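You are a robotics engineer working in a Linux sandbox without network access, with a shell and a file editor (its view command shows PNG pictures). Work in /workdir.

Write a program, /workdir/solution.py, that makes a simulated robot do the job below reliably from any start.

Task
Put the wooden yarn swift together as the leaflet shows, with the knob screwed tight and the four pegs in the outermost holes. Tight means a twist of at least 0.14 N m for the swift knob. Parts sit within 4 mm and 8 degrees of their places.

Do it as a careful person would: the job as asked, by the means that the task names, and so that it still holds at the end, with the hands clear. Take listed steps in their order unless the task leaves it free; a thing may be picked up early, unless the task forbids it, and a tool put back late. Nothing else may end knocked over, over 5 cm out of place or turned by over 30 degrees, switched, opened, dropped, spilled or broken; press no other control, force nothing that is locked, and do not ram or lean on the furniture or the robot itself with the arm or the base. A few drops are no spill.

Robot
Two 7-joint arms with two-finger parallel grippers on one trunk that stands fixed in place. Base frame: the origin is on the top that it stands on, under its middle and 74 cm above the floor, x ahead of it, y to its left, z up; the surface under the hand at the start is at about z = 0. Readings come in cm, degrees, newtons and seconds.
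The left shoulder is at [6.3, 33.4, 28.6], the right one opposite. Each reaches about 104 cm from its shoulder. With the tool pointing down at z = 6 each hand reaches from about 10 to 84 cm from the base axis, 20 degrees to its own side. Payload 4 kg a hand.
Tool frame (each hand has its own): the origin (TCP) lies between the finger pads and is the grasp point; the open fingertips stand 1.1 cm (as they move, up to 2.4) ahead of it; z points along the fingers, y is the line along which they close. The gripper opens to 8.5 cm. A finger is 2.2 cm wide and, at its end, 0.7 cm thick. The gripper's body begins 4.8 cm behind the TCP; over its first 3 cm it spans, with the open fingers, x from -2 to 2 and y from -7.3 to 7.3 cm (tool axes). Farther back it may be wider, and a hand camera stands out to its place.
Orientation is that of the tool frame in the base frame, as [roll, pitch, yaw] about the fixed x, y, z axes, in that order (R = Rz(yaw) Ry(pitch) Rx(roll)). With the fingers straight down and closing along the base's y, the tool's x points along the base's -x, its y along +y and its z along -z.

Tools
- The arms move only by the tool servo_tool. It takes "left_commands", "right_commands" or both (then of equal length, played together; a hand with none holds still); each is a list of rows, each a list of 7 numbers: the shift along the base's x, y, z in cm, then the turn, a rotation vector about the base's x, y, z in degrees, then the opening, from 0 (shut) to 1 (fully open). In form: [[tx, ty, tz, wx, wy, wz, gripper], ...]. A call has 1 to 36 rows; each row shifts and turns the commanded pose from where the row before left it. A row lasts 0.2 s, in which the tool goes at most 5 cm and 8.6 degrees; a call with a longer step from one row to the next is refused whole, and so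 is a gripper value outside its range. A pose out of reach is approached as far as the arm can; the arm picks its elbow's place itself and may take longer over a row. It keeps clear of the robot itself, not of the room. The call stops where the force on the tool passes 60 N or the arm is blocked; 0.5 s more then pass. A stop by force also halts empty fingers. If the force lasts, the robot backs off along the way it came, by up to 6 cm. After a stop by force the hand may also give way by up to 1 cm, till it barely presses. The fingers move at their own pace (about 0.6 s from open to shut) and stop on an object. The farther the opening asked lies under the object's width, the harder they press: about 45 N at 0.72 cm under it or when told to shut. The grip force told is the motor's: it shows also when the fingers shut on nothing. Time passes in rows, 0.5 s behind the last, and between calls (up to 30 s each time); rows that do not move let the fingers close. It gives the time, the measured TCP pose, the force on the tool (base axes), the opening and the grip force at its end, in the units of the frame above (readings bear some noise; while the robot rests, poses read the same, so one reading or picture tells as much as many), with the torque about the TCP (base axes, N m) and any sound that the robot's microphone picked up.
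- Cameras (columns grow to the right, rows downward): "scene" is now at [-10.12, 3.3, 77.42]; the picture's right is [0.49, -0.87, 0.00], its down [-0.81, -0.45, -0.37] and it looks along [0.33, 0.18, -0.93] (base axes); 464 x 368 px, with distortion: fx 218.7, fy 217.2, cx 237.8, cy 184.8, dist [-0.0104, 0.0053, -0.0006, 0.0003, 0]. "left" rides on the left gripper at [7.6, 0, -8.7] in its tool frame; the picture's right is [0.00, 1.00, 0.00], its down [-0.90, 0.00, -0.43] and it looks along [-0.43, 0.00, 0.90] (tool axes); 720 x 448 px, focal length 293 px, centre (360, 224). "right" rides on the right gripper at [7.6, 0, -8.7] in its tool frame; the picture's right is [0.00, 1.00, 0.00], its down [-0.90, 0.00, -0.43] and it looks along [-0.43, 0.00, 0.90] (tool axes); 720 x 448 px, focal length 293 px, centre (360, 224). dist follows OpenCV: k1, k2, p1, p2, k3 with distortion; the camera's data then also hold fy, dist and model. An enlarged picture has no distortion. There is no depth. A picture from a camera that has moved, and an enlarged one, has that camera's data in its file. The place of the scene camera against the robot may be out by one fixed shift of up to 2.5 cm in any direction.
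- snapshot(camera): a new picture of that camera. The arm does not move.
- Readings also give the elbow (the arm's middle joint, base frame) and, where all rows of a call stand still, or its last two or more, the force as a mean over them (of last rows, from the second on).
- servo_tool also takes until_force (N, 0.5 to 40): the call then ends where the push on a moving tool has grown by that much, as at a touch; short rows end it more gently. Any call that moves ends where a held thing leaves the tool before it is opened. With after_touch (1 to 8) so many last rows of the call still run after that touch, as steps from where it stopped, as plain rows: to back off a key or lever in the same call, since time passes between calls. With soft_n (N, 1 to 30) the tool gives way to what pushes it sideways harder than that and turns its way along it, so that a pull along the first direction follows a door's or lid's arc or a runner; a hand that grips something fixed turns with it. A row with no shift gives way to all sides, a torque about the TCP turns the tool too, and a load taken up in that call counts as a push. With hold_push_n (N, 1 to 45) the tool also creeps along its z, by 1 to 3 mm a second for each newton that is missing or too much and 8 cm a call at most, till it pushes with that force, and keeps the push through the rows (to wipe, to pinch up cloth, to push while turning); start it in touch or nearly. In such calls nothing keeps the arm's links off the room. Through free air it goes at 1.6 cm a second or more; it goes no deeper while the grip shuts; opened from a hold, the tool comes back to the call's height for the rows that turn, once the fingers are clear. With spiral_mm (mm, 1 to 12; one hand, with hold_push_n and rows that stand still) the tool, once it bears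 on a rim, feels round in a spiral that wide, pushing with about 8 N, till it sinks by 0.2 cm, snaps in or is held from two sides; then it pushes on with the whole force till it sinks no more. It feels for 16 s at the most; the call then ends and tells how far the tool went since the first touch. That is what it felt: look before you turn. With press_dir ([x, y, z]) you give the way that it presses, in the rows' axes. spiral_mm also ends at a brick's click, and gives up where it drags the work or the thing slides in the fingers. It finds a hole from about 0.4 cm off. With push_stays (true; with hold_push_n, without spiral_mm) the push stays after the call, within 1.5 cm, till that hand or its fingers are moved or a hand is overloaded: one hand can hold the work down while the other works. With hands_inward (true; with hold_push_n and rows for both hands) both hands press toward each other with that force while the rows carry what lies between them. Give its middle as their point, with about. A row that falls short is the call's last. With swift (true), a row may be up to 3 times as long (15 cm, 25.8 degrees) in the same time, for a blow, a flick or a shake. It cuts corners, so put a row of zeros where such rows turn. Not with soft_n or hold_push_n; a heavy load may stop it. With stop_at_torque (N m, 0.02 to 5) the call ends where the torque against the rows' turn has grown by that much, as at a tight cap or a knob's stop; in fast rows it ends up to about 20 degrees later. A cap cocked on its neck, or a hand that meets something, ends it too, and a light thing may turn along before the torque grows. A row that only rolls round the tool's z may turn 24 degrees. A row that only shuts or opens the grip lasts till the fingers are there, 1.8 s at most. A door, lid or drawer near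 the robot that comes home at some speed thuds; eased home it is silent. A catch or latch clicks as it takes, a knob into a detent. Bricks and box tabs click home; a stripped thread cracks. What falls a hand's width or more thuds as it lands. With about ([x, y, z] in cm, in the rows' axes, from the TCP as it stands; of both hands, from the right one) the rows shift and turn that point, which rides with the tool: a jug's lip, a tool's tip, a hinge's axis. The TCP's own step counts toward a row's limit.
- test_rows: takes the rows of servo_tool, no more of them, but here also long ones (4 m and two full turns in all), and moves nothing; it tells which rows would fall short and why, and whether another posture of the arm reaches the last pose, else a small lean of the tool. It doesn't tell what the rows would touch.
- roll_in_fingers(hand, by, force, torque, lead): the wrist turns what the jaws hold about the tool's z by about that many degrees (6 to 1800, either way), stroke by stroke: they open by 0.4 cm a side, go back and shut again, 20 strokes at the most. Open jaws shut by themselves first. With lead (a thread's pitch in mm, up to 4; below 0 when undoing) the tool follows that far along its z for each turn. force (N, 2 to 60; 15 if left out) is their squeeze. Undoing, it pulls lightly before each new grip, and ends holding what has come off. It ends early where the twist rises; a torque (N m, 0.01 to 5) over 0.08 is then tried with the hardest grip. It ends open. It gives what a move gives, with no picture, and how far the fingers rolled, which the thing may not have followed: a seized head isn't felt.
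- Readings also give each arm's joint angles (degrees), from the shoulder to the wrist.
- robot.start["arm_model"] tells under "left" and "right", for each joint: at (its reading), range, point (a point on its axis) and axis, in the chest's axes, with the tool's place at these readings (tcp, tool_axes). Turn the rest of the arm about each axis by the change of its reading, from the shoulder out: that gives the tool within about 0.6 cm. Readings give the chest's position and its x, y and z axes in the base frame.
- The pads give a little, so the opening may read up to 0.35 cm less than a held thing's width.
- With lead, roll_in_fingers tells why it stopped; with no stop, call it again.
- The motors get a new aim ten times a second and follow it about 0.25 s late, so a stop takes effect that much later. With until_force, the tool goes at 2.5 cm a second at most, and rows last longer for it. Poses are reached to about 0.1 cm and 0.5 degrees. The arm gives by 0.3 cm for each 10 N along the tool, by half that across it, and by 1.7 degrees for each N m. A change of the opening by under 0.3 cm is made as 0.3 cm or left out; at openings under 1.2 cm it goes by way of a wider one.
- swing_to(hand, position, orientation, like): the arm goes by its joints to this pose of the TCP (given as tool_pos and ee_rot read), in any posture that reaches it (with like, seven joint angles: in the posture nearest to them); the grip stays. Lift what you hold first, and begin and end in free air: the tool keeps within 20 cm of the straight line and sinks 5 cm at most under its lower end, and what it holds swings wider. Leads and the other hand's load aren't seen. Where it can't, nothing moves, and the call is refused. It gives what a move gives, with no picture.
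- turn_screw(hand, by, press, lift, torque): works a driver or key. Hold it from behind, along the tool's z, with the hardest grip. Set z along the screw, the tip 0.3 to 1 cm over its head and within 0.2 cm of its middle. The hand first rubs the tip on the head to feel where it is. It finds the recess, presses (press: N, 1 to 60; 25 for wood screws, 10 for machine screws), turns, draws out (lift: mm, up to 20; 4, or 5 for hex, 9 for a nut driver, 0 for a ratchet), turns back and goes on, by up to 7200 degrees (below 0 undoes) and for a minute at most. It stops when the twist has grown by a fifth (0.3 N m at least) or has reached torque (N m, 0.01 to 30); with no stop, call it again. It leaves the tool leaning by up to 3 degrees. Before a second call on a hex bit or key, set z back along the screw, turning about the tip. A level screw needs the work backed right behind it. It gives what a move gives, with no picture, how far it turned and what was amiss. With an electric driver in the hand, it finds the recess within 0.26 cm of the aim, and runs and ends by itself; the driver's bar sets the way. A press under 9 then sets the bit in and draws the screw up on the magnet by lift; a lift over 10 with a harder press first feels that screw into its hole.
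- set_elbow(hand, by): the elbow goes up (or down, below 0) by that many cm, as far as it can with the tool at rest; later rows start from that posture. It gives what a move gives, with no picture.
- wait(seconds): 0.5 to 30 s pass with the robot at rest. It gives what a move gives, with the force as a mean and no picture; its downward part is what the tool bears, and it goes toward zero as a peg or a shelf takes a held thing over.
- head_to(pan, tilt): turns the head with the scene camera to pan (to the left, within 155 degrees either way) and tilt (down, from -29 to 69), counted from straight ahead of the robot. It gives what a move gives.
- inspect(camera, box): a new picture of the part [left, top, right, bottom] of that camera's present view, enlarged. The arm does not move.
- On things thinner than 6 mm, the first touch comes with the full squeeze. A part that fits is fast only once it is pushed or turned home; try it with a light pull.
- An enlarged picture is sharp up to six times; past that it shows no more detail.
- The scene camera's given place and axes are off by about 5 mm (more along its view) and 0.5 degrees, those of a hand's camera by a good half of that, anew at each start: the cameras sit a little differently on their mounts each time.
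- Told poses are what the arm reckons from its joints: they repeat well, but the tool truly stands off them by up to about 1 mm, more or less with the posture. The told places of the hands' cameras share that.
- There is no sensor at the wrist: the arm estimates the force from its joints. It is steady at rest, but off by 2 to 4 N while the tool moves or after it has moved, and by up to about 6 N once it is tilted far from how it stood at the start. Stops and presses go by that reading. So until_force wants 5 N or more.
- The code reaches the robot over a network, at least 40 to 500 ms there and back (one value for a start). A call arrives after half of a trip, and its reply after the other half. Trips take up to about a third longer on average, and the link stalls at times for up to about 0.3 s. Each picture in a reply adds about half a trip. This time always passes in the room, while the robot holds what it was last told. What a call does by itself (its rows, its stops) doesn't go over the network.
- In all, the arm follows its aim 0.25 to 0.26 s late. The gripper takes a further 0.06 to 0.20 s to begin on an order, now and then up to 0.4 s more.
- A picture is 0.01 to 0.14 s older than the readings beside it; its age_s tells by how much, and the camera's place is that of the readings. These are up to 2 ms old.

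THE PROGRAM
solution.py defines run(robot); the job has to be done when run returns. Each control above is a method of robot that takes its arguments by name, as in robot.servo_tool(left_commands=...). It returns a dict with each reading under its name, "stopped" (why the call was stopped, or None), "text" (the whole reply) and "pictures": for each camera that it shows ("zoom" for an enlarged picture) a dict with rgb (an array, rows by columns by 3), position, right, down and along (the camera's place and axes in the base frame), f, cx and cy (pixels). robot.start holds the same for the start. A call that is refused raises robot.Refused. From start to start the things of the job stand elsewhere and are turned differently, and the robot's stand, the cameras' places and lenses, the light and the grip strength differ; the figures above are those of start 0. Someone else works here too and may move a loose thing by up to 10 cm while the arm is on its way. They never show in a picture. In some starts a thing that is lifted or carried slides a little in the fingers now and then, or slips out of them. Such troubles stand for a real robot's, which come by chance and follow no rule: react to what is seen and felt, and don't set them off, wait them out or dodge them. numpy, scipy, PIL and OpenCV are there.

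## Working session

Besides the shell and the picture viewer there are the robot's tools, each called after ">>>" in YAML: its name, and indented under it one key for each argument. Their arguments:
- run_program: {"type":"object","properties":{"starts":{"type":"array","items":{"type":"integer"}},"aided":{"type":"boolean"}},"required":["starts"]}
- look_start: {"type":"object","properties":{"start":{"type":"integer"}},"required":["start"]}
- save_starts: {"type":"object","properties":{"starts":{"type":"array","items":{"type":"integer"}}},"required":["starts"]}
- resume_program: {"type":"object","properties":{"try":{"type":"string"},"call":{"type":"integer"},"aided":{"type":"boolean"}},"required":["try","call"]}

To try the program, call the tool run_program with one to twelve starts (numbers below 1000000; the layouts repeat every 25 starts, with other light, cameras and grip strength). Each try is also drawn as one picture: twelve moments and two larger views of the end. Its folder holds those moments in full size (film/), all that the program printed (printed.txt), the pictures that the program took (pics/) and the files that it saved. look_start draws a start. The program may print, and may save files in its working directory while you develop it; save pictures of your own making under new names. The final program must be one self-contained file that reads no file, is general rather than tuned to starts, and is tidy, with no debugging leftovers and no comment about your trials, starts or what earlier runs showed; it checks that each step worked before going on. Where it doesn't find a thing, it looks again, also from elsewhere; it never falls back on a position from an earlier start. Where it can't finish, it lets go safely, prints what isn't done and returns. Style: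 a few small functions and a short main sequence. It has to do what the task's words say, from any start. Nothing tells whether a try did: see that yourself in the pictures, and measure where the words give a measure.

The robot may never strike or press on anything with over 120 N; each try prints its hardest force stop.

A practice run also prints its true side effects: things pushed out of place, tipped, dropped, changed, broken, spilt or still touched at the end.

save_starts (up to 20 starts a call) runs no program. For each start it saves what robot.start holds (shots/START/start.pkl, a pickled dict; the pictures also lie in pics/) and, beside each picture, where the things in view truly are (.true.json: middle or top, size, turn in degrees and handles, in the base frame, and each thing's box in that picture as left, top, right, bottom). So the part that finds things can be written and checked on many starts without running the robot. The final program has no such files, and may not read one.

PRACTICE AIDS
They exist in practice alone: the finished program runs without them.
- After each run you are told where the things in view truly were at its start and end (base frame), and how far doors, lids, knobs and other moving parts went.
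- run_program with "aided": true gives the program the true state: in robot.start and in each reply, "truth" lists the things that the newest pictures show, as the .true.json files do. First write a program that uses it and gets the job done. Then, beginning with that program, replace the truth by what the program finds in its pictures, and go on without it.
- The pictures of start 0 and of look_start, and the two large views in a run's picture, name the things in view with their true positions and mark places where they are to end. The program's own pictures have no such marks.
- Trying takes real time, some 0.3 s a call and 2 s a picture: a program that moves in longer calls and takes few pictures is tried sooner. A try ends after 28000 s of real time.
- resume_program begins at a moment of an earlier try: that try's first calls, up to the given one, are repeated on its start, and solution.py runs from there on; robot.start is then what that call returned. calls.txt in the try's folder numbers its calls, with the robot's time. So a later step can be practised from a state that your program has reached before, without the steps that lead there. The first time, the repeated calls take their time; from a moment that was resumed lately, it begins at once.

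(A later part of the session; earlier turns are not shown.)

```bash
cd /workdir; cat src/b_view.py src/c_shapes.py
```

```text
# ---------------------------------------------------------------- pictures

CAMERA = Pose(np.array([7.64, 0, -8.7]), turn([0, -25.47, 0]) @ turn([0, 0, 90]))

OPEN_FINGER = np.array([(0, 448), (0, 405), (70, 360), (130, 355), (228, 266), (258, 266), (264, 320), (222, 405),
                        (232, 440), (285, 420), (360, 420), (360, 448)])


class View:
    """A hand camera's picture; `mount` corrects the told place and axes, `cast` the colours."""

    def __init__(self, picture, mount, cast):
        self.picture, self.cast = picture, cast  # DEV
        self.tint = np.float32(tint(picture) - cast)
        self.f, self.middle = picture['f'], np.array([picture['cx'], picture['cy']])
        axes = Rotation.from_matrix(np.column_stack([picture[k] for k in ('right', 'down', 'along')])).as_matrix()
        self.told = Pose(np.array(picture['position']), axes)
        self.tool = self.told @ CAMERA.inverse()
        self.remount(mount)

    def remount(self, mount):
        self.mount = mount  # DEV
        self.eye, self.axes = self.told.place(mount[:3]), self.told.axes @ turn(mount[3:])

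    def without_fingers(self):
        """Blanks the wide-open fingers in a whole picture."""
        for outline in (OPEN_FINGER, OPEN_FINGER * [-1, 1] + [720, 0]):
            cv2.fillPoly(self.tint, [np.int32(outline)], (np.nan,) * 3)
        return self

    def pixel(self, points):
        d = (np.asarray(points, float) - self.eye) @ self.axes
        return self.middle + self.f * d[..., :2] / np.maximum(d[..., 2:], 1e-3)

    def on_level(self, pixels, z):
        xy = (np.asarray(pixels, float) - self.middle) / self.f
        ray = np.concatenate([xy, np.ones_like(xy[..., :1])], -1) @ self.axes.T
        return self.eye + ray * (z - self.eye[2]) / ray[..., 2:]

    def colours(self, points):
        """The colours at a 2-D array of points; NaN outside the picture."""
        return self.sample(self.pixel(points))

    def sample(self, pixels):
        return cv2.remap(self.tint, np.float32(pixels), None, cv2.INTER_LINEAR, borderValue=(np.nan,) * 3)


def grid(centre, half, step):
    """A level square of points round the centre, indexed [x, y]."""
    ticks = np.arange(-round(half / step), round(half / step) + 1) * step
    x, y = np.meshgrid(ticks, ticks, indexing='ij')
    return np.asarray(centre, float) + np.stack([x, y, 0 * x], -1)


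def tint(picture):
    """Each pixel's lightness, redness and yellowness, as logarithms."""
    r, g, b = np.moveaxis(np.asarray(picture['rgb'], np.float32) + 8, -1, 0)
    return np.log(np.dstack([(r + g + b) / 3, r / g, g / b]))


def colour_cast(pictures):
    """What to take off the tints so that the green mat gets its known colour."""
    tints = np.concatenate([tint(p)[::4, ::4].reshape(-1, 3) for p in pictures])
    return np.median(tints[tints[:, 1] < -.1], 0) - [0, -.35, .17]


def looks(tints, colour):
    light, red, yellow = np.moveaxis(tints, -1, 0)
    grey = (np.abs(red) < .2) & (yellow < .12)
    return {'any': np.isfinite(light),
            'green': red < -.18,
            'red': red > .28,
            'tan': (red > -.15) & (red < .28) & (yellow > .1) & (yellow < .55) & (light > -.6),
            'white': grey & (light > -.15),
            'black': grey & (light < .3)}[colour]


def mat_matches(first, second, step=.08, patch=18, reach=12):
    """Pairs of pixels in two views that show the same spot of the mat."""
    points = grid(at_height((first.eye + second.eye) / 2, 0), 26, step)
    flats = [view.colours(points) for view in (first, second)]
    clear = cv2.morphologyEx(np.uint8(looks(flats[0], 'green') & looks(flats[1], 'green')), cv2.MORPH_CLOSE, np.ones((5, 5)))
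    clear = cv2.erode(clear, np.ones((2 * (patch + reach) + 1,) * 2), borderValue=0)
    a, b = (np.nan_to_num(flat[..., 0]) for flat in flats)
    a, b = (cv2.GaussianBlur(m, None, 1.) - cv2.GaussianBlur(m, None, 5.) for m in (a, b))
    pairs = []
    for i, j in np.argwhere(clear[::25, ::25]) * 25:
        wide = patch + reach
        score = cv2.matchTemplate(b[i - wide:i + wide + 1, j - wide:j + wide + 1],
                                  a[i - patch:i + patch + 1, j - patch:j + patch + 1], cv2.TM_CCOEFF_NORMED)
        u, v = np.unravel_index(score.argmax(), score.shape)
        if score[u, v] > .6 and 0 < u < 2 * reach and 0 < v < 2 * reach:
            shift = [u - reach + summit(*score[u - 1:u + 2, v]), v - reach + summit(*score[u, v - 1:v + 2]), 0]
            pairs.append([first.pixel(points[i, j]), second.pixel(points[i, j] + step * np.array(shift))])
    return np.reshape(pairs, (-1, 2, 2))


def summit(before, peak, after):
    """Where a parabola through three evenly spaced values peaks, counted from the middle one."""
    return (after - before) / np.maximum(2 * (2 * peak - before - after), 1e-6)


def calibrate(views):
    """The mount correction that makes the mat's pattern agree between the views."""
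    matches = [(a, b, mat_matches(a, b)) for i, a in enumerate(views) for b in views[:i]]

    def misfit(mount):
        for view in views:
            view.remount(mount)
        gaps = [(a.on_level(p[:, 0], 0) - b.on_level(p[:, 1], 0))[:, :2].ravel() for a, b, p in matches]
        return np.concatenate(gaps + [.1 * mount])

    fit = least_squares(misfit, np.zeros(6), loss='soft_l1', f_scale=.05)
    misfit(fit.x)
    calibrate.debug = (np.median(np.abs(fit.fun)), [len(p) for _, _, p in matches])  # DEV
    return fit.x


# ---------------------------------------------------------------- the parts' shapes

def line(start, end, spacing=.4):
    """Points along a straight edge, each followed by the edge's direction."""
    start, end = np.array(start, float), np.array(end, float)
    length = np.linalg.norm(end - start)
    points = np.linspace(start, end, max(3, int(length / spacing)))
    return np.hstack([points, np.tile((end - start) / length, (len(points), 1))])


def arc(radius, z, x=0., middle=0., spread=180.):
    count = max(4, int(spread / 180 * (20 + 16 * radius)))
    a = np.radians(middle + spread * ((2 * np.arange(count) + 1) / count - 1))
    return np.column_stack([x + radius * np.cos(a), radius * np.sin(a), z + 0 * a, -np.sin(a), np.cos(a), 0 * a])


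@dataclass(eq=False)
class Bar:
    """A notched bar along x; the origin is the middle of its underside."""
    name: str
    length: float
    width: float
    height: float
    bores: tuple
    notch_up: bool
    colour = 'red'

    def edges(self, eye):
        a, b, notch = self.length / 2, self.width / 2, self.width / 2 + .5
        found = []
        for side in (-1, 1):
            z = 0 if side * eye[1] > b else self.height
            gap = notch if self.notch_up == (z > 0) else .1
            found += [line([end * gap, side * b, z], [end * (a - .2), side * b, z], .3) for end in (-1, 1)]
            z = 0 if side * eye[0] > a else self.height
            found.append(line([side * a, .2 - b, z], [side * a, b - .2, z], .15))
        return np.vstack(found + [self.bore_edge(*bore) for bore in self.bores])

    def bore_edge(self, x, radius):
        return arc(radius, self.height / 2 if self.notch_up and x == 0 else self.height, x)

    def skin(self):
        return np.vstack([line([.4 - self.length / 2, y, self.height], [self.length / 2 - .4, y, self.height])[:, :3]
                          for y in (.7 - self.width / 2, self.width / 2 - .7)])

    def notch(self):
        """The upper edges of a notch that faces up."""
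        b = self.width / 2
        return np.vstack([line([x, .2 - b, self.height], [x, b - .2, self.height], .15) for x in (-b, b)])

    def bulk(self):
        a, b = self.length / 2, self.width / 2
        return np.vstack([line([-a, y, self.height], [a, y, self.height], 1)[:, :3] for y in (-b, 0, b)])


@dataclass(eq=False)
class Round:
    """A turned part about z, with a bore through it or a thinner tenon under it; the origin is at its bottom."""
    name: str
    width: float
    height: float
    colour: str
    bore: float = 0.
    tenon: float = 0.
    tenon_width: float = 0.
    chamfer: float = 0.

    def edges(self, eye, per_flank=10):
        radius, low, high = self.width / 2, self.tenon, self.height - self.chamfer
        facing, away = bearing(eye), np.hypot(*eye[:2])
        spread = np.degrees(np.arccos(radius / away)) if away > radius else 0
        found = []
        if self.chamfer and eye[2] > high:
            found.append(arc(radius - self.chamfer, self.height))
        for z, open_to_view in ((high, eye[2] > high), (low, eye[2] < low and not self.tenon)):
            if open_to_view and not self.chamfer:
                found += [arc(radius, z)] + ([arc(self.bore, z)] if self.bore else [])
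            elif spread > 30 and not open_to_view:
                found.append(arc(radius, z, middle=facing, spread=spread))
        flanks = [(radius, low, high)] if spread > 50 and high - low > 1 else []
        if self.tenon_width and away > 1.1 * abs(eye[2] - low):
            flanks.append((self.tenon_width / 2, 0, low - .2))
            found.append(arc(self.tenon_width / 2, .1, middle=facing, spread=60))
        for reach, low, high in flanks:
            rims = [reach * toward(facing + side * spread) for side in (-1, 1)]
            found += [line(rim + (low + .2) * UP, rim + (high - .2) * UP, max(.2, (high - low) / per_flank)) for rim in rims]
        return np.vstack(found)

    def skin(self):
        return arc((self.width / 2 + self.bore) / 2, self.height)[:, :3]

    def bulk(self):
        return np.vstack([arc(self.width / 2, z)[::4, :3] for z in np.arange(self.height, 0, -1)])


class Lying:
    """A turned part on its side; the origin is under its middle and x points to its top."""

    def __init__(self, part):
        self.part, self.name, self.colour = part, 'fallen ' + part.name, part.colour
        self.length, self.width, self.height = part.height, part.width, part.width
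        self.frame = Pose(np.array([-part.height / 2, 0, part.width / 2]), turn([0, 90, 0]))

    def edges(self, eye):
        edges = self.part.edges(self.frame.local(eye), 40)
        return np.hstack([self.frame.place(edges[:, :3]), edges[:, 3:] @ self.frame.axes.T])

    def skin(self):
        return line([-.3 * self.length, 0, self.height], [.4 * self.length, 0, self.height])[:, :3]


class Leaflet:
    """The standing leaflet, seen by its front bottom edge; the origin is that edge's middle and x points into it."""
    name, colour = 'leaflet', 'white'
    length, width, height, slope = 19.3, 42., 0., .36

    def edges(self, eye):
        return line([0, -self.width / 2, 0], [0, self.width / 2, 0])

    def skin(self):
        return np.vstack([line([x, -self.width / 2, 0], [x, self.width / 2, 0])[:, :3] for x in (.5, 1.)])


LEAFLET = Leaflet()
BORE, PEG_REACH = .46, 18.
ARM_BORES = ((0, BORE),) + tuple((side * x, .52) for side in (-1, 1) for x in (10., 14., PEG_REACH))
FOOT = Bar('swift foot', 26., 4.4, 2.2, (), True)
CROSS_FOOT = Bar('cross foot', 26., 4.4, 2.2, ((0, BORE),), False)
LOWER_ARM = Bar('lower arm', 40., 3.4, 1.8, ARM_BORES, True)
UPPER_ARM = Bar('upper arm', 40., 3.4, 1.8, ARM_BORES, False)
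COLLAR = Round('collar', 3.56, 2.2, 'tan', bore=.44)
WASHER = Round('washer', 4.4, .5, 'white', bore=.44)
KNOB = Round('knob', 2.98, 1.8, 'black', bore=.4, tenon=.5, tenon_width=2.)
STUD = Round('stud', .8, 7.8, 'any', tenon=6.5, chamfer=.1)
PEG_HOLE = Round('peg hole', 1.04, 0., 'any')
PEG = Round('peg', 1.6, 10.1, 'tan', tenon=1.6, tenon_width=1., chamfer=.2)
UPTURNED_KNOB = Round('upturned knob', 2.98, 1.3, 'black', bore=1.)
LYING_COLLAR, LYING_KNOB, LYING_PEG = Lying(COLLAR), Lying(KNOB), Lying(PEG)
FALLEN = {COLLAR: [LYING_COLLAR], KNOB: [UPTURNED_KNOB, LYING_KNOB], PEG: [LYING_PEG]}


# ---------------------------------------------------------------- finding and measuring

SURE = .45


def edge_field(image, blur=.8):
    """How clearly and which way each spot of an image is an edge, as a complex number with the angle doubled."""
    gx, gy = np.gradient(cv2.GaussianBlur(image, None, blur) * blur, axis=(0, 1))
    return np.nan_to_num((gx + 1j * gy) ** 2).sum(-1) / (np.nan_to_num(gx ** 2 + gy ** 2).sum(-1) + .01 ** 2)


@lru_cache(4)
def edge_picture(view, blur):
    field = edge_field(view.tint, blur)
    return np.float32(np.dstack([field.real, field.imag]))


def stamp(image, points, weights, step):
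    """The weighted mean of the image over a pattern of points, for each place of the pattern."""
    cells = np.rint(points[:, :2] / step).astype(int)
    half = np.abs(cells).max(0)
    kernel = np.zeros(2 * half + 1, np.float32)
    np.add.at(kernel, tuple((cells + half).T), weights / len(points))
    return cv2.filter2D(np.float32(image), -1, kernel, borderType=cv2.BORDER_CONSTANT)


def search(part, views, centre, half, stances, count=1, taken=()):
    """The best places, as (score, pose), where the part's outline and colour show in the views.

    The stances are the heights and attitudes to try, given as poses over the base frame's origin;
    circles that are taken, given as (middle, radius), are left out.
    """
    step = .1 if isinstance(part, Round) else .2
    height, top, which = None, -1., 0
    for index, stance in enumerate(stances):
        edges = part.edges(stance.local(stance.place(part.height / 2 * UP) + 40 * UP))
        points, along = stance.place(edges[:, :3]), edges[:, 3:] @ stance.axes.T
        z = round(np.median(points[:, 2]), 1)
        if z != height:
            flats = [view.colours(grid(at_height(centre, z), half, step)) for view in views]
            seen = np.maximum(sum(np.isfinite(flat[..., 0]) for flat in flats), min(2, len(views)))
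            field, coloured = sum(map(edge_field, flats)) / seen, sum(looks(flat, part.colour) for flat in flats) / seen
            height = z
        across = -np.exp(2j * np.arctan2(along[:, 1], along[:, 0]))
        score = stamp(field.real, points, across.real, step) + stamp(field.imag, points, across.imag, step)
        score *= stamp(coloured, stance.place(part.skin()), 1., step)
        which, top = np.where(score > top, index, which), np.maximum(score, top)
    spots, found = grid(at_height(centre, 0), half, step), []
    for at, radius in taken:
        top[np.linalg.norm(spots[..., :2] - at[:2], axis=-1) < radius] = -1
    for _ in range(count):
        cell = np.unravel_index(top.argmax(), top.shape)
        pose = stances[which[cell]].shifted(spots[cell])
        found.append((top[cell], pose))
        near = np.abs(pose.local(spots))[..., :2] < [getattr(part, 'length', 2 * part.width) / 2, part.width]
        top[near.all(-1)] = -1
    return found


def trace(part, view, pose, reach):
    """For each edge point, the strongest edge across it in the picture: (point, pixel, normal, cm per pixel)."""
    edges = part.edges(pose.local(view.eye))
    points = pose.place(edges[:, :3])
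    pixels = view.pixel(points)
    tangent = view.pixel(pose.place(edges[:, :3] + .01 * edges[:, 3:])) - pixels
    normal = tangent[:, ::-1] * [1, -1] / (np.linalg.norm(tangent, axis=1, keepdims=True) + 1e-9)
    scale = (points - view.eye) @ view.axes[:, 2] / view.f
    stride = np.maximum(reach / scale, 1.5) / 8
    probes = pixels[:, None] + (stride[:, None] * np.arange(-10, 11))[..., None] * normal[:, None]
    profile = sum(view.sample(probes + k * normal[:, None, ::-1] * [1, -1]) for k in (-1, 0, 1)) / 3
    profile *= (.4, 2., 1.) if part.colour == 'red' else (1., 1., .7)
    strength = np.linalg.norm(profile[:, 4:] - profile[:, :-4], axis=-1)
    inside = np.isfinite(strength).all(1) & (scale > 0)
    strength = np.nan_to_num(strength)
    peak = strength.argmax(1)
    rows, mid = np.arange(len(peak)), np.clip(peak, 1, 15)
    offset = stride * (mid - 8 + np.clip(summit(*(strength[rows, mid + k] for k in (-1, 0, 1))), -1, 1))
    good = inside & (peak == mid) & (strength[rows, mid] > .025)
    return [m[good] for m in (edges[:, :3], pixels + offset[:, None] * normal, normal, scale)], inside.sum()


def nudged(part, pose, by):
    """The pose after three shifts and three turns in the part's own axes, the turns about the middle of its top."""
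    pivot = part.height * UP
    return pose @ Pose(by[:3] + pivot - turn(by[3:]) @ pivot, turn(by[3:]))


def measure(part, views, guess, slack, start=np.zeros(6)):
    """Fits the part's edges to the views; returns its pose and the share of the edges in view that agree.

    The slack tells how far each shift and turn may take the pose from the guess.
    """
    def misses(by):
        pose = nudged(part, guess, by * slack)
        return np.concatenate([((view.pixel(pose.place(points)) - pixels) * normal).sum(1) * scale
                               for view, ((points, pixels, normal, scale), _) in zip(views, traces)])

    by = start / slack
    for reach in np.minimum([.3, .15, .1, .06], part.width / 7):
        traces = [trace(part, view, nudged(part, guess, by * slack), reach) for view in views]
        miss = misses(by)
        slope = np.column_stack([(misses(by + .01 * e) - miss) / .01 for e in np.eye(6)])
        noise = 1.2 * np.concatenate([scale for (_, _, _, scale), _ in traces])
        change = np.zeros(6)
        for _ in range(8):
            weighted = slope.T / (1 + (4 * (miss + slope @ change) / reach) ** 2) / noise ** 2
            change = -np.linalg.solve(weighted @ slope + np.eye(6), weighted @ miss + by)
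        by = by + change
    agreeing = np.sum(np.abs(misses(by)) < .06)
    return nudged(part, guess, by * slack), agreeing / max(20, sum(total for _, total in traces))


def edge_scores(part, edges, view, guess, nudges=np.zeros((1, 6))):
    """How well edges of the part lie on those of the picture, for each nudge of the guess."""
    pivot = part.height * UP
    pixels = view.pixel(guess.place(edges[:, :3]))
    along = (view.pixel(guess.place(edges[:, :3] + .01 * edges[:, 3:])) - pixels) @ [1, 1j]
    shown = np.isfinite(view.sample(pixels[None])[0, :, 0])
    if shown.sum() < 10:
        return np.zeros(len(nudges))
    points = (edges[shown, :3] - pivot) @ turn(nudges[:, 3:]).transpose(0, 2, 1) + pivot + nudges[:, None, :3]
    blur = round(max(.8, .035 * view.f / np.linalg.norm(guess.place(pivot) - view.eye)), 1)
    found = cv2.remap(edge_picture(view, blur), np.float32(view.pixel(guess.place(points))), None, cv2.INTER_LINEAR)
    across = np.exp(-2j * np.angle(along[shown]))
    return (found[..., 0] @ across.real + found[..., 1] @ across.imag) / shown.sum()


def share_of(colour, views, points):
    """How many of the points that are in view show that colour."""
    tints = np.concatenate([view.colours(points[None]) for view in views])
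    return looks(tints, colour).sum() / max(1, looks(tints, 'any').sum())


def refind(part, views, guess, slack):
    """Measures a part that should be within three times the slack of the guess; returns (score, pose)."""
    def scores(pose, *nudges):
        return np.mean([edge_scores(part, part.edges(pose.local(v.eye)), v, pose, *nudges) for v in views], 0)

    shown = [view for view in views if share_of('any', [view], guess.place(part.skin()))]
    views = shown if len(shown) > 1 else views
    slack = np.multiply(slack, [1, 1, 1, 1, 1, 5 if part in (LYING_COLLAR, LYING_KNOB) else 1])
    loose = slack >= [.2, .2, .2, 1, 1, 1]
    nudges = np.random.default_rng(0).normal(0, 1.5, (1500 * min(loose.sum(), 4) ** 2, 6)) * slack * loose
    merit = np.concatenate([scores(guess, nudges[k:k + 750]) for k in range(0, len(nudges), 750)])
    nudges, starts = nudges[np.argsort(-merit)], [np.zeros(6)]
    while len(nudges) and len(starts) < 6:
        starts.append(nudges[0])
        nudges = nudges[np.linalg.norm((nudges - nudges[0]) / slack, axis=1) > .7]
    fits = [measure(part, views, guess, slack, start) for start in starts]
    fits = [((share + scores(pose)[0]) / 2, pose) for pose, share in fits]
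    mat = [share_of('green', views, pose.place(part.skin())) * (part.colour != 'any') for _, pose in fits]
    score, pose = fits[np.argmax([fit[0] - share for fit, share in zip(fits, mat)])]
    tell('   refind', part, pose, score, pose.at - guess.at)  # DEV
    overlay(part, views, guess, slack, pose)  # DEV
    return score, pose


def confirm(part, views, guess, slack):
    """Like refind; but as a bar's outline also fits the mat's lines, no mat may show in its top or at its ends."""
    score, pose = refind(part, views, guess, slack)
    if isinstance(part, Bar):
        skin, end = part.skin(), part.length / 2 - 1.3
        stretches = skin, skin[skin[:, 0] > end], skin[skin[:, 0] < -end]
        score *= 1 - max(share_of('green', views, pose.place(points)) for points in stretches)
        note('      confirmed %.2f' % score)  # DEV
    return score, pose


def sight(part, view, guess, slack, on_stud=False):
    """The pose of a part that must be near the guess; a bar's sides fit anywhere along it, so its bore has to show."""
    score, pose = confirm(part, [view], guess, slack)
    if isinstance(part, Bar) and part.bores and not on_stud:
        score = min(score, edge_scores(part, part.bore_edge(*part.bores[0]), view, pose)[0] + .1)
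    if score < SURE:
        raise Trouble(f'the {part.name} is not where it was expected')
    return pose


def hub_shows(views, hub, body):
    """Whether the knob's brass hub, which may glare, stands out at some points against its black body at others."""
    hub, body = (np.vstack([view.colours(points[None])[0] for view in views]) for points in (hub, body))
    if min(looks(hub, 'any').sum(), looks(body, 'any').sum()) == 0:
        return False
    hub, body = np.nanmedian(hub, 0), np.nanmedian(body, 0)
    note('      hub %.2f' % ((hub - body) @ [.6, 0, 1]))  # DEV
    return not looks(hub, 'green') and (hub - body) @ [.6, 0, 1] > .2


def right_way_round(part, views, pose):
    """Whether a bar's notch, or the knob's brass hub, shows on the side where that pose has it."""
    if isinstance(part, Bar):
        return (np.mean([edge_scores(part, part.notch(), view, pose) for view in views]) > .25) == part.notch_up
    if part is LYING_KNOB:
        hub, body = (pose.place(line([x, -.6, z], [x, .6, z], .1)[:, :3]) for x, z in ((-.7, 2.3), (.25, 2.9)))
        return hub_shows(views, hub, body) and share_of('black', views, body) > .5
    if part in (KNOB, UPTURNED_KNOB):
        upturned = hub_shows(views, pose.place(arc(.7, 1.8)[:, :3]), pose.place(arc(1.25, 1.55)[:, :3]))
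        return upturned == (part is UPTURNED_KNOB)
    return True
```

```bash
cd /workdir; cat src/d_hand.py src/e_plan.py
```

```text
# ---------------------------------------------------------------- the hands

def tool(at, heading, lean):
    return Pose(np.array(at, float), attitude(heading, lean))


SEAM = 100.  # the heading that the wrist cannot turn across


def heading_of(pose):
    return (bearing(pose.axes[:, 1]) - 90 - SEAM) % 360 + SEAM - 360


WRIST, FOLDED = 31., 25.  # the wrist lies this far behind the TCP, and comes this near to the shoulder at best
SHOULDER = {'left': np.array([6., 33.4, 28.6]), 'right': np.array([6., -33.4, 28.6])}
POSTURE = {'left': [-60, 35, -55, 105, 35, 75, 150], 'right': [10, 35, -50, 105, 25, 70, 140]}
UNFOLD = {'left': tool([30, 42, 36], 25, 15), 'right': tool([26, -25, 34], 30, 15)}
REST = {'left': tool([28, 56, 22], 25, 22), 'right': tool([27, -26, 22], 25, 20)}
SURVEY = {'left': [tool([26, 50, 24], 20, 22), tool([29, 40, 18], 55, 22),
                   tool([27, 20, 22], -10, 22), tool([27, 16, 15], -45, 25)],
          'right': [tool([22, -12, 25], 45, 20), tool([27, -3, 24], -10, 15),
                    tool([27, 7, 24], 90, 10), tool([27, 13, 15], 30, 25)]}


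class Hand:
    """One arm with its gripper and camera.

    `pose` is where the next rows count from; `load` is the part in the fingers and `held` its pose in the tool's frame.
    """

    def __init__(self, robot, side):
        self.robot, self.side, self.reply = robot, side, robot.start
        self.pose, self.opening = self.measured(), 8.5
        self.mount, self.cast = np.zeros(6), np.zeros(3)
        self.load = self.held = None
        self.clear_height = 15.5

    def ask(self, control, **arguments):
        try:
            return getattr(self.robot, control)(**arguments)
        except self.robot.Refused as refusal:
            raise Trouble(f'{self.side} hand: {refusal}') from None

    def call(self, control, **arguments):
        """Runs a control that moves the hand; tells why it stopped, if it did."""
        self.reply = self.ask(control, **arguments)
        trail(self, control)  # DEV
        return self.reply['stopped'] or ''

    def reading(self, name):
        return np.array(self.reply[f'{self.side}_{name}'], float)

    def measured(self):
        angles = self.reading('ee_rot')
        return Pose(self.reading('tool_pos'), Rotation.from_euler('xyz', angles, degrees=True).as_matrix())

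    def rows(self, path, step, swivel):
        rows = []
        for start, end in zip([self.pose, *path], path):
            shift, spin = end.at - start.at, spin_between(start, end)
            count = int(np.ceil(max(np.linalg.norm(shift) / step, np.linalg.norm(spin) / swivel, 1e-6)))
            rows += [[*map(float, shift / count), *map(float, spin / count), min(self.opening / 8.5, 1.)]] * count
        return rows

    def reaches(self, *path):
        if np.linalg.norm(path[-1].place([0, 0, -WRIST]) - SHOULDER[self.side]) < FOLDED:
            return False
        text = self.ask('test_rows', **{self.side + '_commands': self.rows(path, 99, 99)})['text']
        if 'short' in text: note('   unreachable', path[-1].at, text[:200])  # DEV
        return 'short' not in text

    def move(self, *path, step=4., touch=None):
        """Goes through the poses; with `touch` it stops at that force and tells whether it did."""
        rows = self.rows(path, step, 8.)
        rows = drop_hook(self, rows)  # DEV
        for first in range(0, len(rows), 36):
            stopped = self.call('servo_tool', **{self.side + '_commands': rows[first:first + 36]},
                                **({'until_force': touch} if touch else {}))
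            if self.load and ('left the tool' in stopped or self.reading('width') < .4):
                self.load, stopped = None, f'the {self.load.name} slipped out'
            if 'as much as was asked' in stopped:
                self.follow(rows[:first + int(re.search(r'row (\d+)', stopped)[1])])
                return True
            if stopped or any('out of reach' in key for key in self.reply):
                self.pose = self.measured()
                raise Trouble(f'{self.side} hand: ' + (stopped or 'out of reach'))
        aimed, got = path[-1], self.measured()  # half of the miss is made good by the next move; the rest is chance
        self.pose = Pose((aimed.at + got.at) / 2, turn(spin_between(aimed, got) / 2) @ aimed.axes)
        return False

    def follow(self, rows):
        """Books rows that a touch cut short: the commanded pose lies on the last one's line, level with the tool."""
        for row in np.array(rows):
            self.pose = Pose(self.pose.at + row[:3], turn(row[3:6]) @ self.pose.axes)
        way = row[:3] / (np.linalg.norm(row[:3]) + 1e-9)
        self.pose = self.pose.shifted(way * (way @ (self.measured().at - self.pose.at)))

    def route(self, *path):
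        """The way up, across and down to the last of the poses."""
        high = [Pose(at_height(p.at, max(p.at[2], self.clear_height)), p.axes) for p in (self.pose, *path)]
        way = high[:1]
        for start, end in zip(high, high[1:]):
            spin = heading_of(end) - heading_of(start)
            if abs(spin) > 150:
                way.append(Pose((start.at + end.at) / 2, turn(spin / 2 * UP) @ start.axes))
            way.append(end)
        return way + [path[-1]]

    def travel(self, *path):
        self.move(*self.route(*path))

    def tool_for(self, pose):
        """The tool's pose that puts the load at that pose."""
        return pose @ self.held.inverse()

    def carry(self, *path, **how):
        return self.move(*map(self.tool_for, path), **how)

    def load_pose(self):
        return self.measured() @ self.held

    def swing(self, goal):
        """Goes to a pose in the arm's most comfortable posture."""
        angles = Rotation.from_matrix(goal.axes).as_euler('xyz', degrees=True)
        self.call('swing_to', hand=self.side, position=goal.at.tolist(), orientation=angles.tolist(),
                  like=POSTURE[self.side])
        self.pose = self.measured()

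    def go(self, goal):
        """Travels with empty fingers; an arm too twisted to get there is first swung round high up."""
        if not self.reaches(*self.route(goal)):
            self.move(Pose(at_height(self.pose.at, 34), self.pose.axes))
            self.swing(UNFOLD[self.side])
        self.travel(goal)

    def rest(self):
        self.go(REST[self.side])
        self.swing(REST[self.side])

    def grip(self, opening):
        self.opening = float(np.clip(opening, 0, 8.5))
        self.move(self.pose)
        return float(self.reading('width'))

    def take_hold(self, part, pose):
        """Books the part at that pose as gripped: shut jaws centre it and bring it square to themselves."""
        held = self.measured().inverse() @ pose
        square = turn(np.degrees(np.cross(held.axes[:, 1], [0, np.sign(held.axes[1, 1]), 0])) * (part is not FOOT))
        self.load, self.held = part, Pose(square @ held.at * [1, 0, 1], square @ held.axes)

    def release(self):
        """Opens a little and draws the fingers up and back, off the part."""
        self.load = None
        self.grip(self.reading('width') + 1.8)
        self.move(self.pose.shifted(4 * at_height(-self.pose.axes[:, 2], 1)), step=2)

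    def look(self, at=None, times=1.7):
        """A picture, enlarged round a point if one is given."""
        if at is None:
            reply = self.ask('snapshot', camera=self.side)
        else:
            ray, half = (self.pose @ CAMERA).local(at), np.array([360, 224]) / times
            aim = np.clip(293 * ray[:2] / ray[2] + [360, 224], half, [720, 448] - half)
            reply = self.ask('inspect', camera=self.side, box=[int(v) for v in (*(aim - half), *(aim + half))])
        watch(reply)  # DEV
        return View(reply['pictures'][self.side if at is None else 'zoom'], self.mount, self.cast)

    def look_over(self, x, y, heading, count=2):
        """Two or three pictures from above a stretch of the mat, a little apart."""
        if self.pose.at[2] < self.clear_height - 1:
            self.travel(Pose(at_height(self.pose.at, self.clear_height), self.pose.axes))
        self.opening, views = 8.5, []
        for shift in [[-1.5, -4, 0], [1.5, 4, 0], [-7, 5, 0]][:count]:
            (self.move if views else self.go)(tool(np.add([x, y, 23], shift), heading, 20))
            views.append(self.look().without_fingers())
        return views

    def survey(self):
        """Looks round from several places and checks the camera's colours and mount against the mat."""
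        pictures = []
        for pose in SURVEY[self.side]:
            self.move(pose)
            pictures.append(self.ask('snapshot', camera=self.side)['pictures'][self.side])
        self.cast = colour_cast(pictures)
        views = [View(picture, self.mount, self.cast).without_fingers() for picture in pictures]
        self.mount = calibrate(views)
        note(self.side, 'mount', self.mount, calibrate.debug)  # DEV
        return views


# ---------------------------------------------------------------- room to move

CARRY_HEIGHT = 12.
POSTS = (([6., 33.4], 5.), ([6., -33.4], 5.), ([0., 0.], 5.), ([4., 0.], 4.5))


def room(leaflet, points):
    """How far points are, sideways, from the robot's own posts and from the leaflet, whose face slopes back."""
    x, y, z = np.moveaxis(leaflet.local(points), -1, 0)
    before, beside = LEAFLET.slope * z - x, np.abs(y) - LEAFLET.width / 2 - 1
    gap = np.hypot(np.maximum(before, 0), np.maximum(beside, 0)) + np.minimum(np.maximum(before, beside), 0)
    return np.min([gap] + [np.linalg.norm(points[..., :2] - at, axis=-1) - radius for at, radius in POSTS], 0)


def cheapest_way(toll, first, last):
    """The cells of a 3-D grid, from the first to the last, whose tolls and steps add up to the least."""
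    steps = np.stack(np.meshgrid(*[[-1, 0, 1]] * 3, indexing='ij'), -1)
    cost = np.full(toll.shape, 1e9)
    cost[last] = 0
    for _ in range(150):
        cost = np.minimum(cost, toll + grey_erosion(cost, structure=-np.linalg.norm(steps, axis=-1), mode='nearest'))
    cells = [first]
    while cells[-1] != last:
        options = np.clip(cells[-1] + steps.reshape(-1, 3), 0, np.array(cost.shape) - 1)
        cells.append(tuple(min(options, key=lambda c: cost[tuple(c)] + np.linalg.norm(c - cells[-1]) * .99)))
    return cells


def plan_carry(bar, start, goal, leaflet):
    """Level poses that take a bar in the left hand from start to goal, clear of the posts and the leaflet."""
    axes = [np.arange(6., 42, 1.5), np.arange(0., 72, 1.5), np.arange(-120., 121, 6)]
    nodes = np.stack(np.meshgrid(*axes, indexing='ij'), -1)
    heading = np.array([toward(yaw) for yaw in axes[2]])
    middle = nodes * [1, 1, 0] + CARRY_HEIGHT * UP
    gaps = [room(leaflet, middle + along * heading) for along in np.linspace(-1, 1, 15) * (bar.length / 2 - 1)]
    wrist = middle + 16.3 * heading + 31.6 * UP - SHOULDER['left']
    twist = nodes[..., 2] - np.degrees(np.arctan2(wrist[..., 1], wrist[..., 0]))
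    spare = np.min([np.min(gaps, 0) - bar.width / 2 - .3,
                    np.linalg.norm(wrist, axis=-1) - FOLDED, (twist + 45) / 5], 0)
    ends = [tuple(np.abs(axis - v).argmin() for axis, v in zip(axes, [*p.at[:2], p.yaw])) for p in (start, goal)]
    cells = cheapest_way(np.maximum(0, 5 - spare) ** 2 / 3 + 300 * (spare < .5), *ends)
    note('   carry spare %.1f' % min(spare[c] for c in cells), [nodes[c].tolist() for c in cells[::4]])  # DEV
    way = np.array([[*start.at[:2], start.yaw]] + [nodes[c] for c in cells[1:-1]] + [[*goal.at[:2], goal.yaw]])
    way[1:-1] = (way[:-2] + way[1:-1] + way[2:]) / 3
    return [level([x, y, CARRY_HEIGHT], yaw) for x, y, yaw in way]


def clearance(pose, opening, points):
    """Roughly how far the gripper and its camera stay from the points."""
    x, y, z = pose.local(points).T
    thick = np.interp(z, [-8.5, -7.8, -2, -1], [4.5, 2, 2, 1.1])
    wide = np.interp(z, [-6.6, -2.1, 0, 2.4], opening * np.array([.12, .5, .5, .5]) + [6.4, 3.1, 1.3, .7])
    camera = np.linalg.norm(points - pose.place(CAMERA.at), axis=1) - 4
    return min(np.max([np.abs(x) - thick, np.abs(y) - wide, z - 2.4], 0).min(), camera.min())
```

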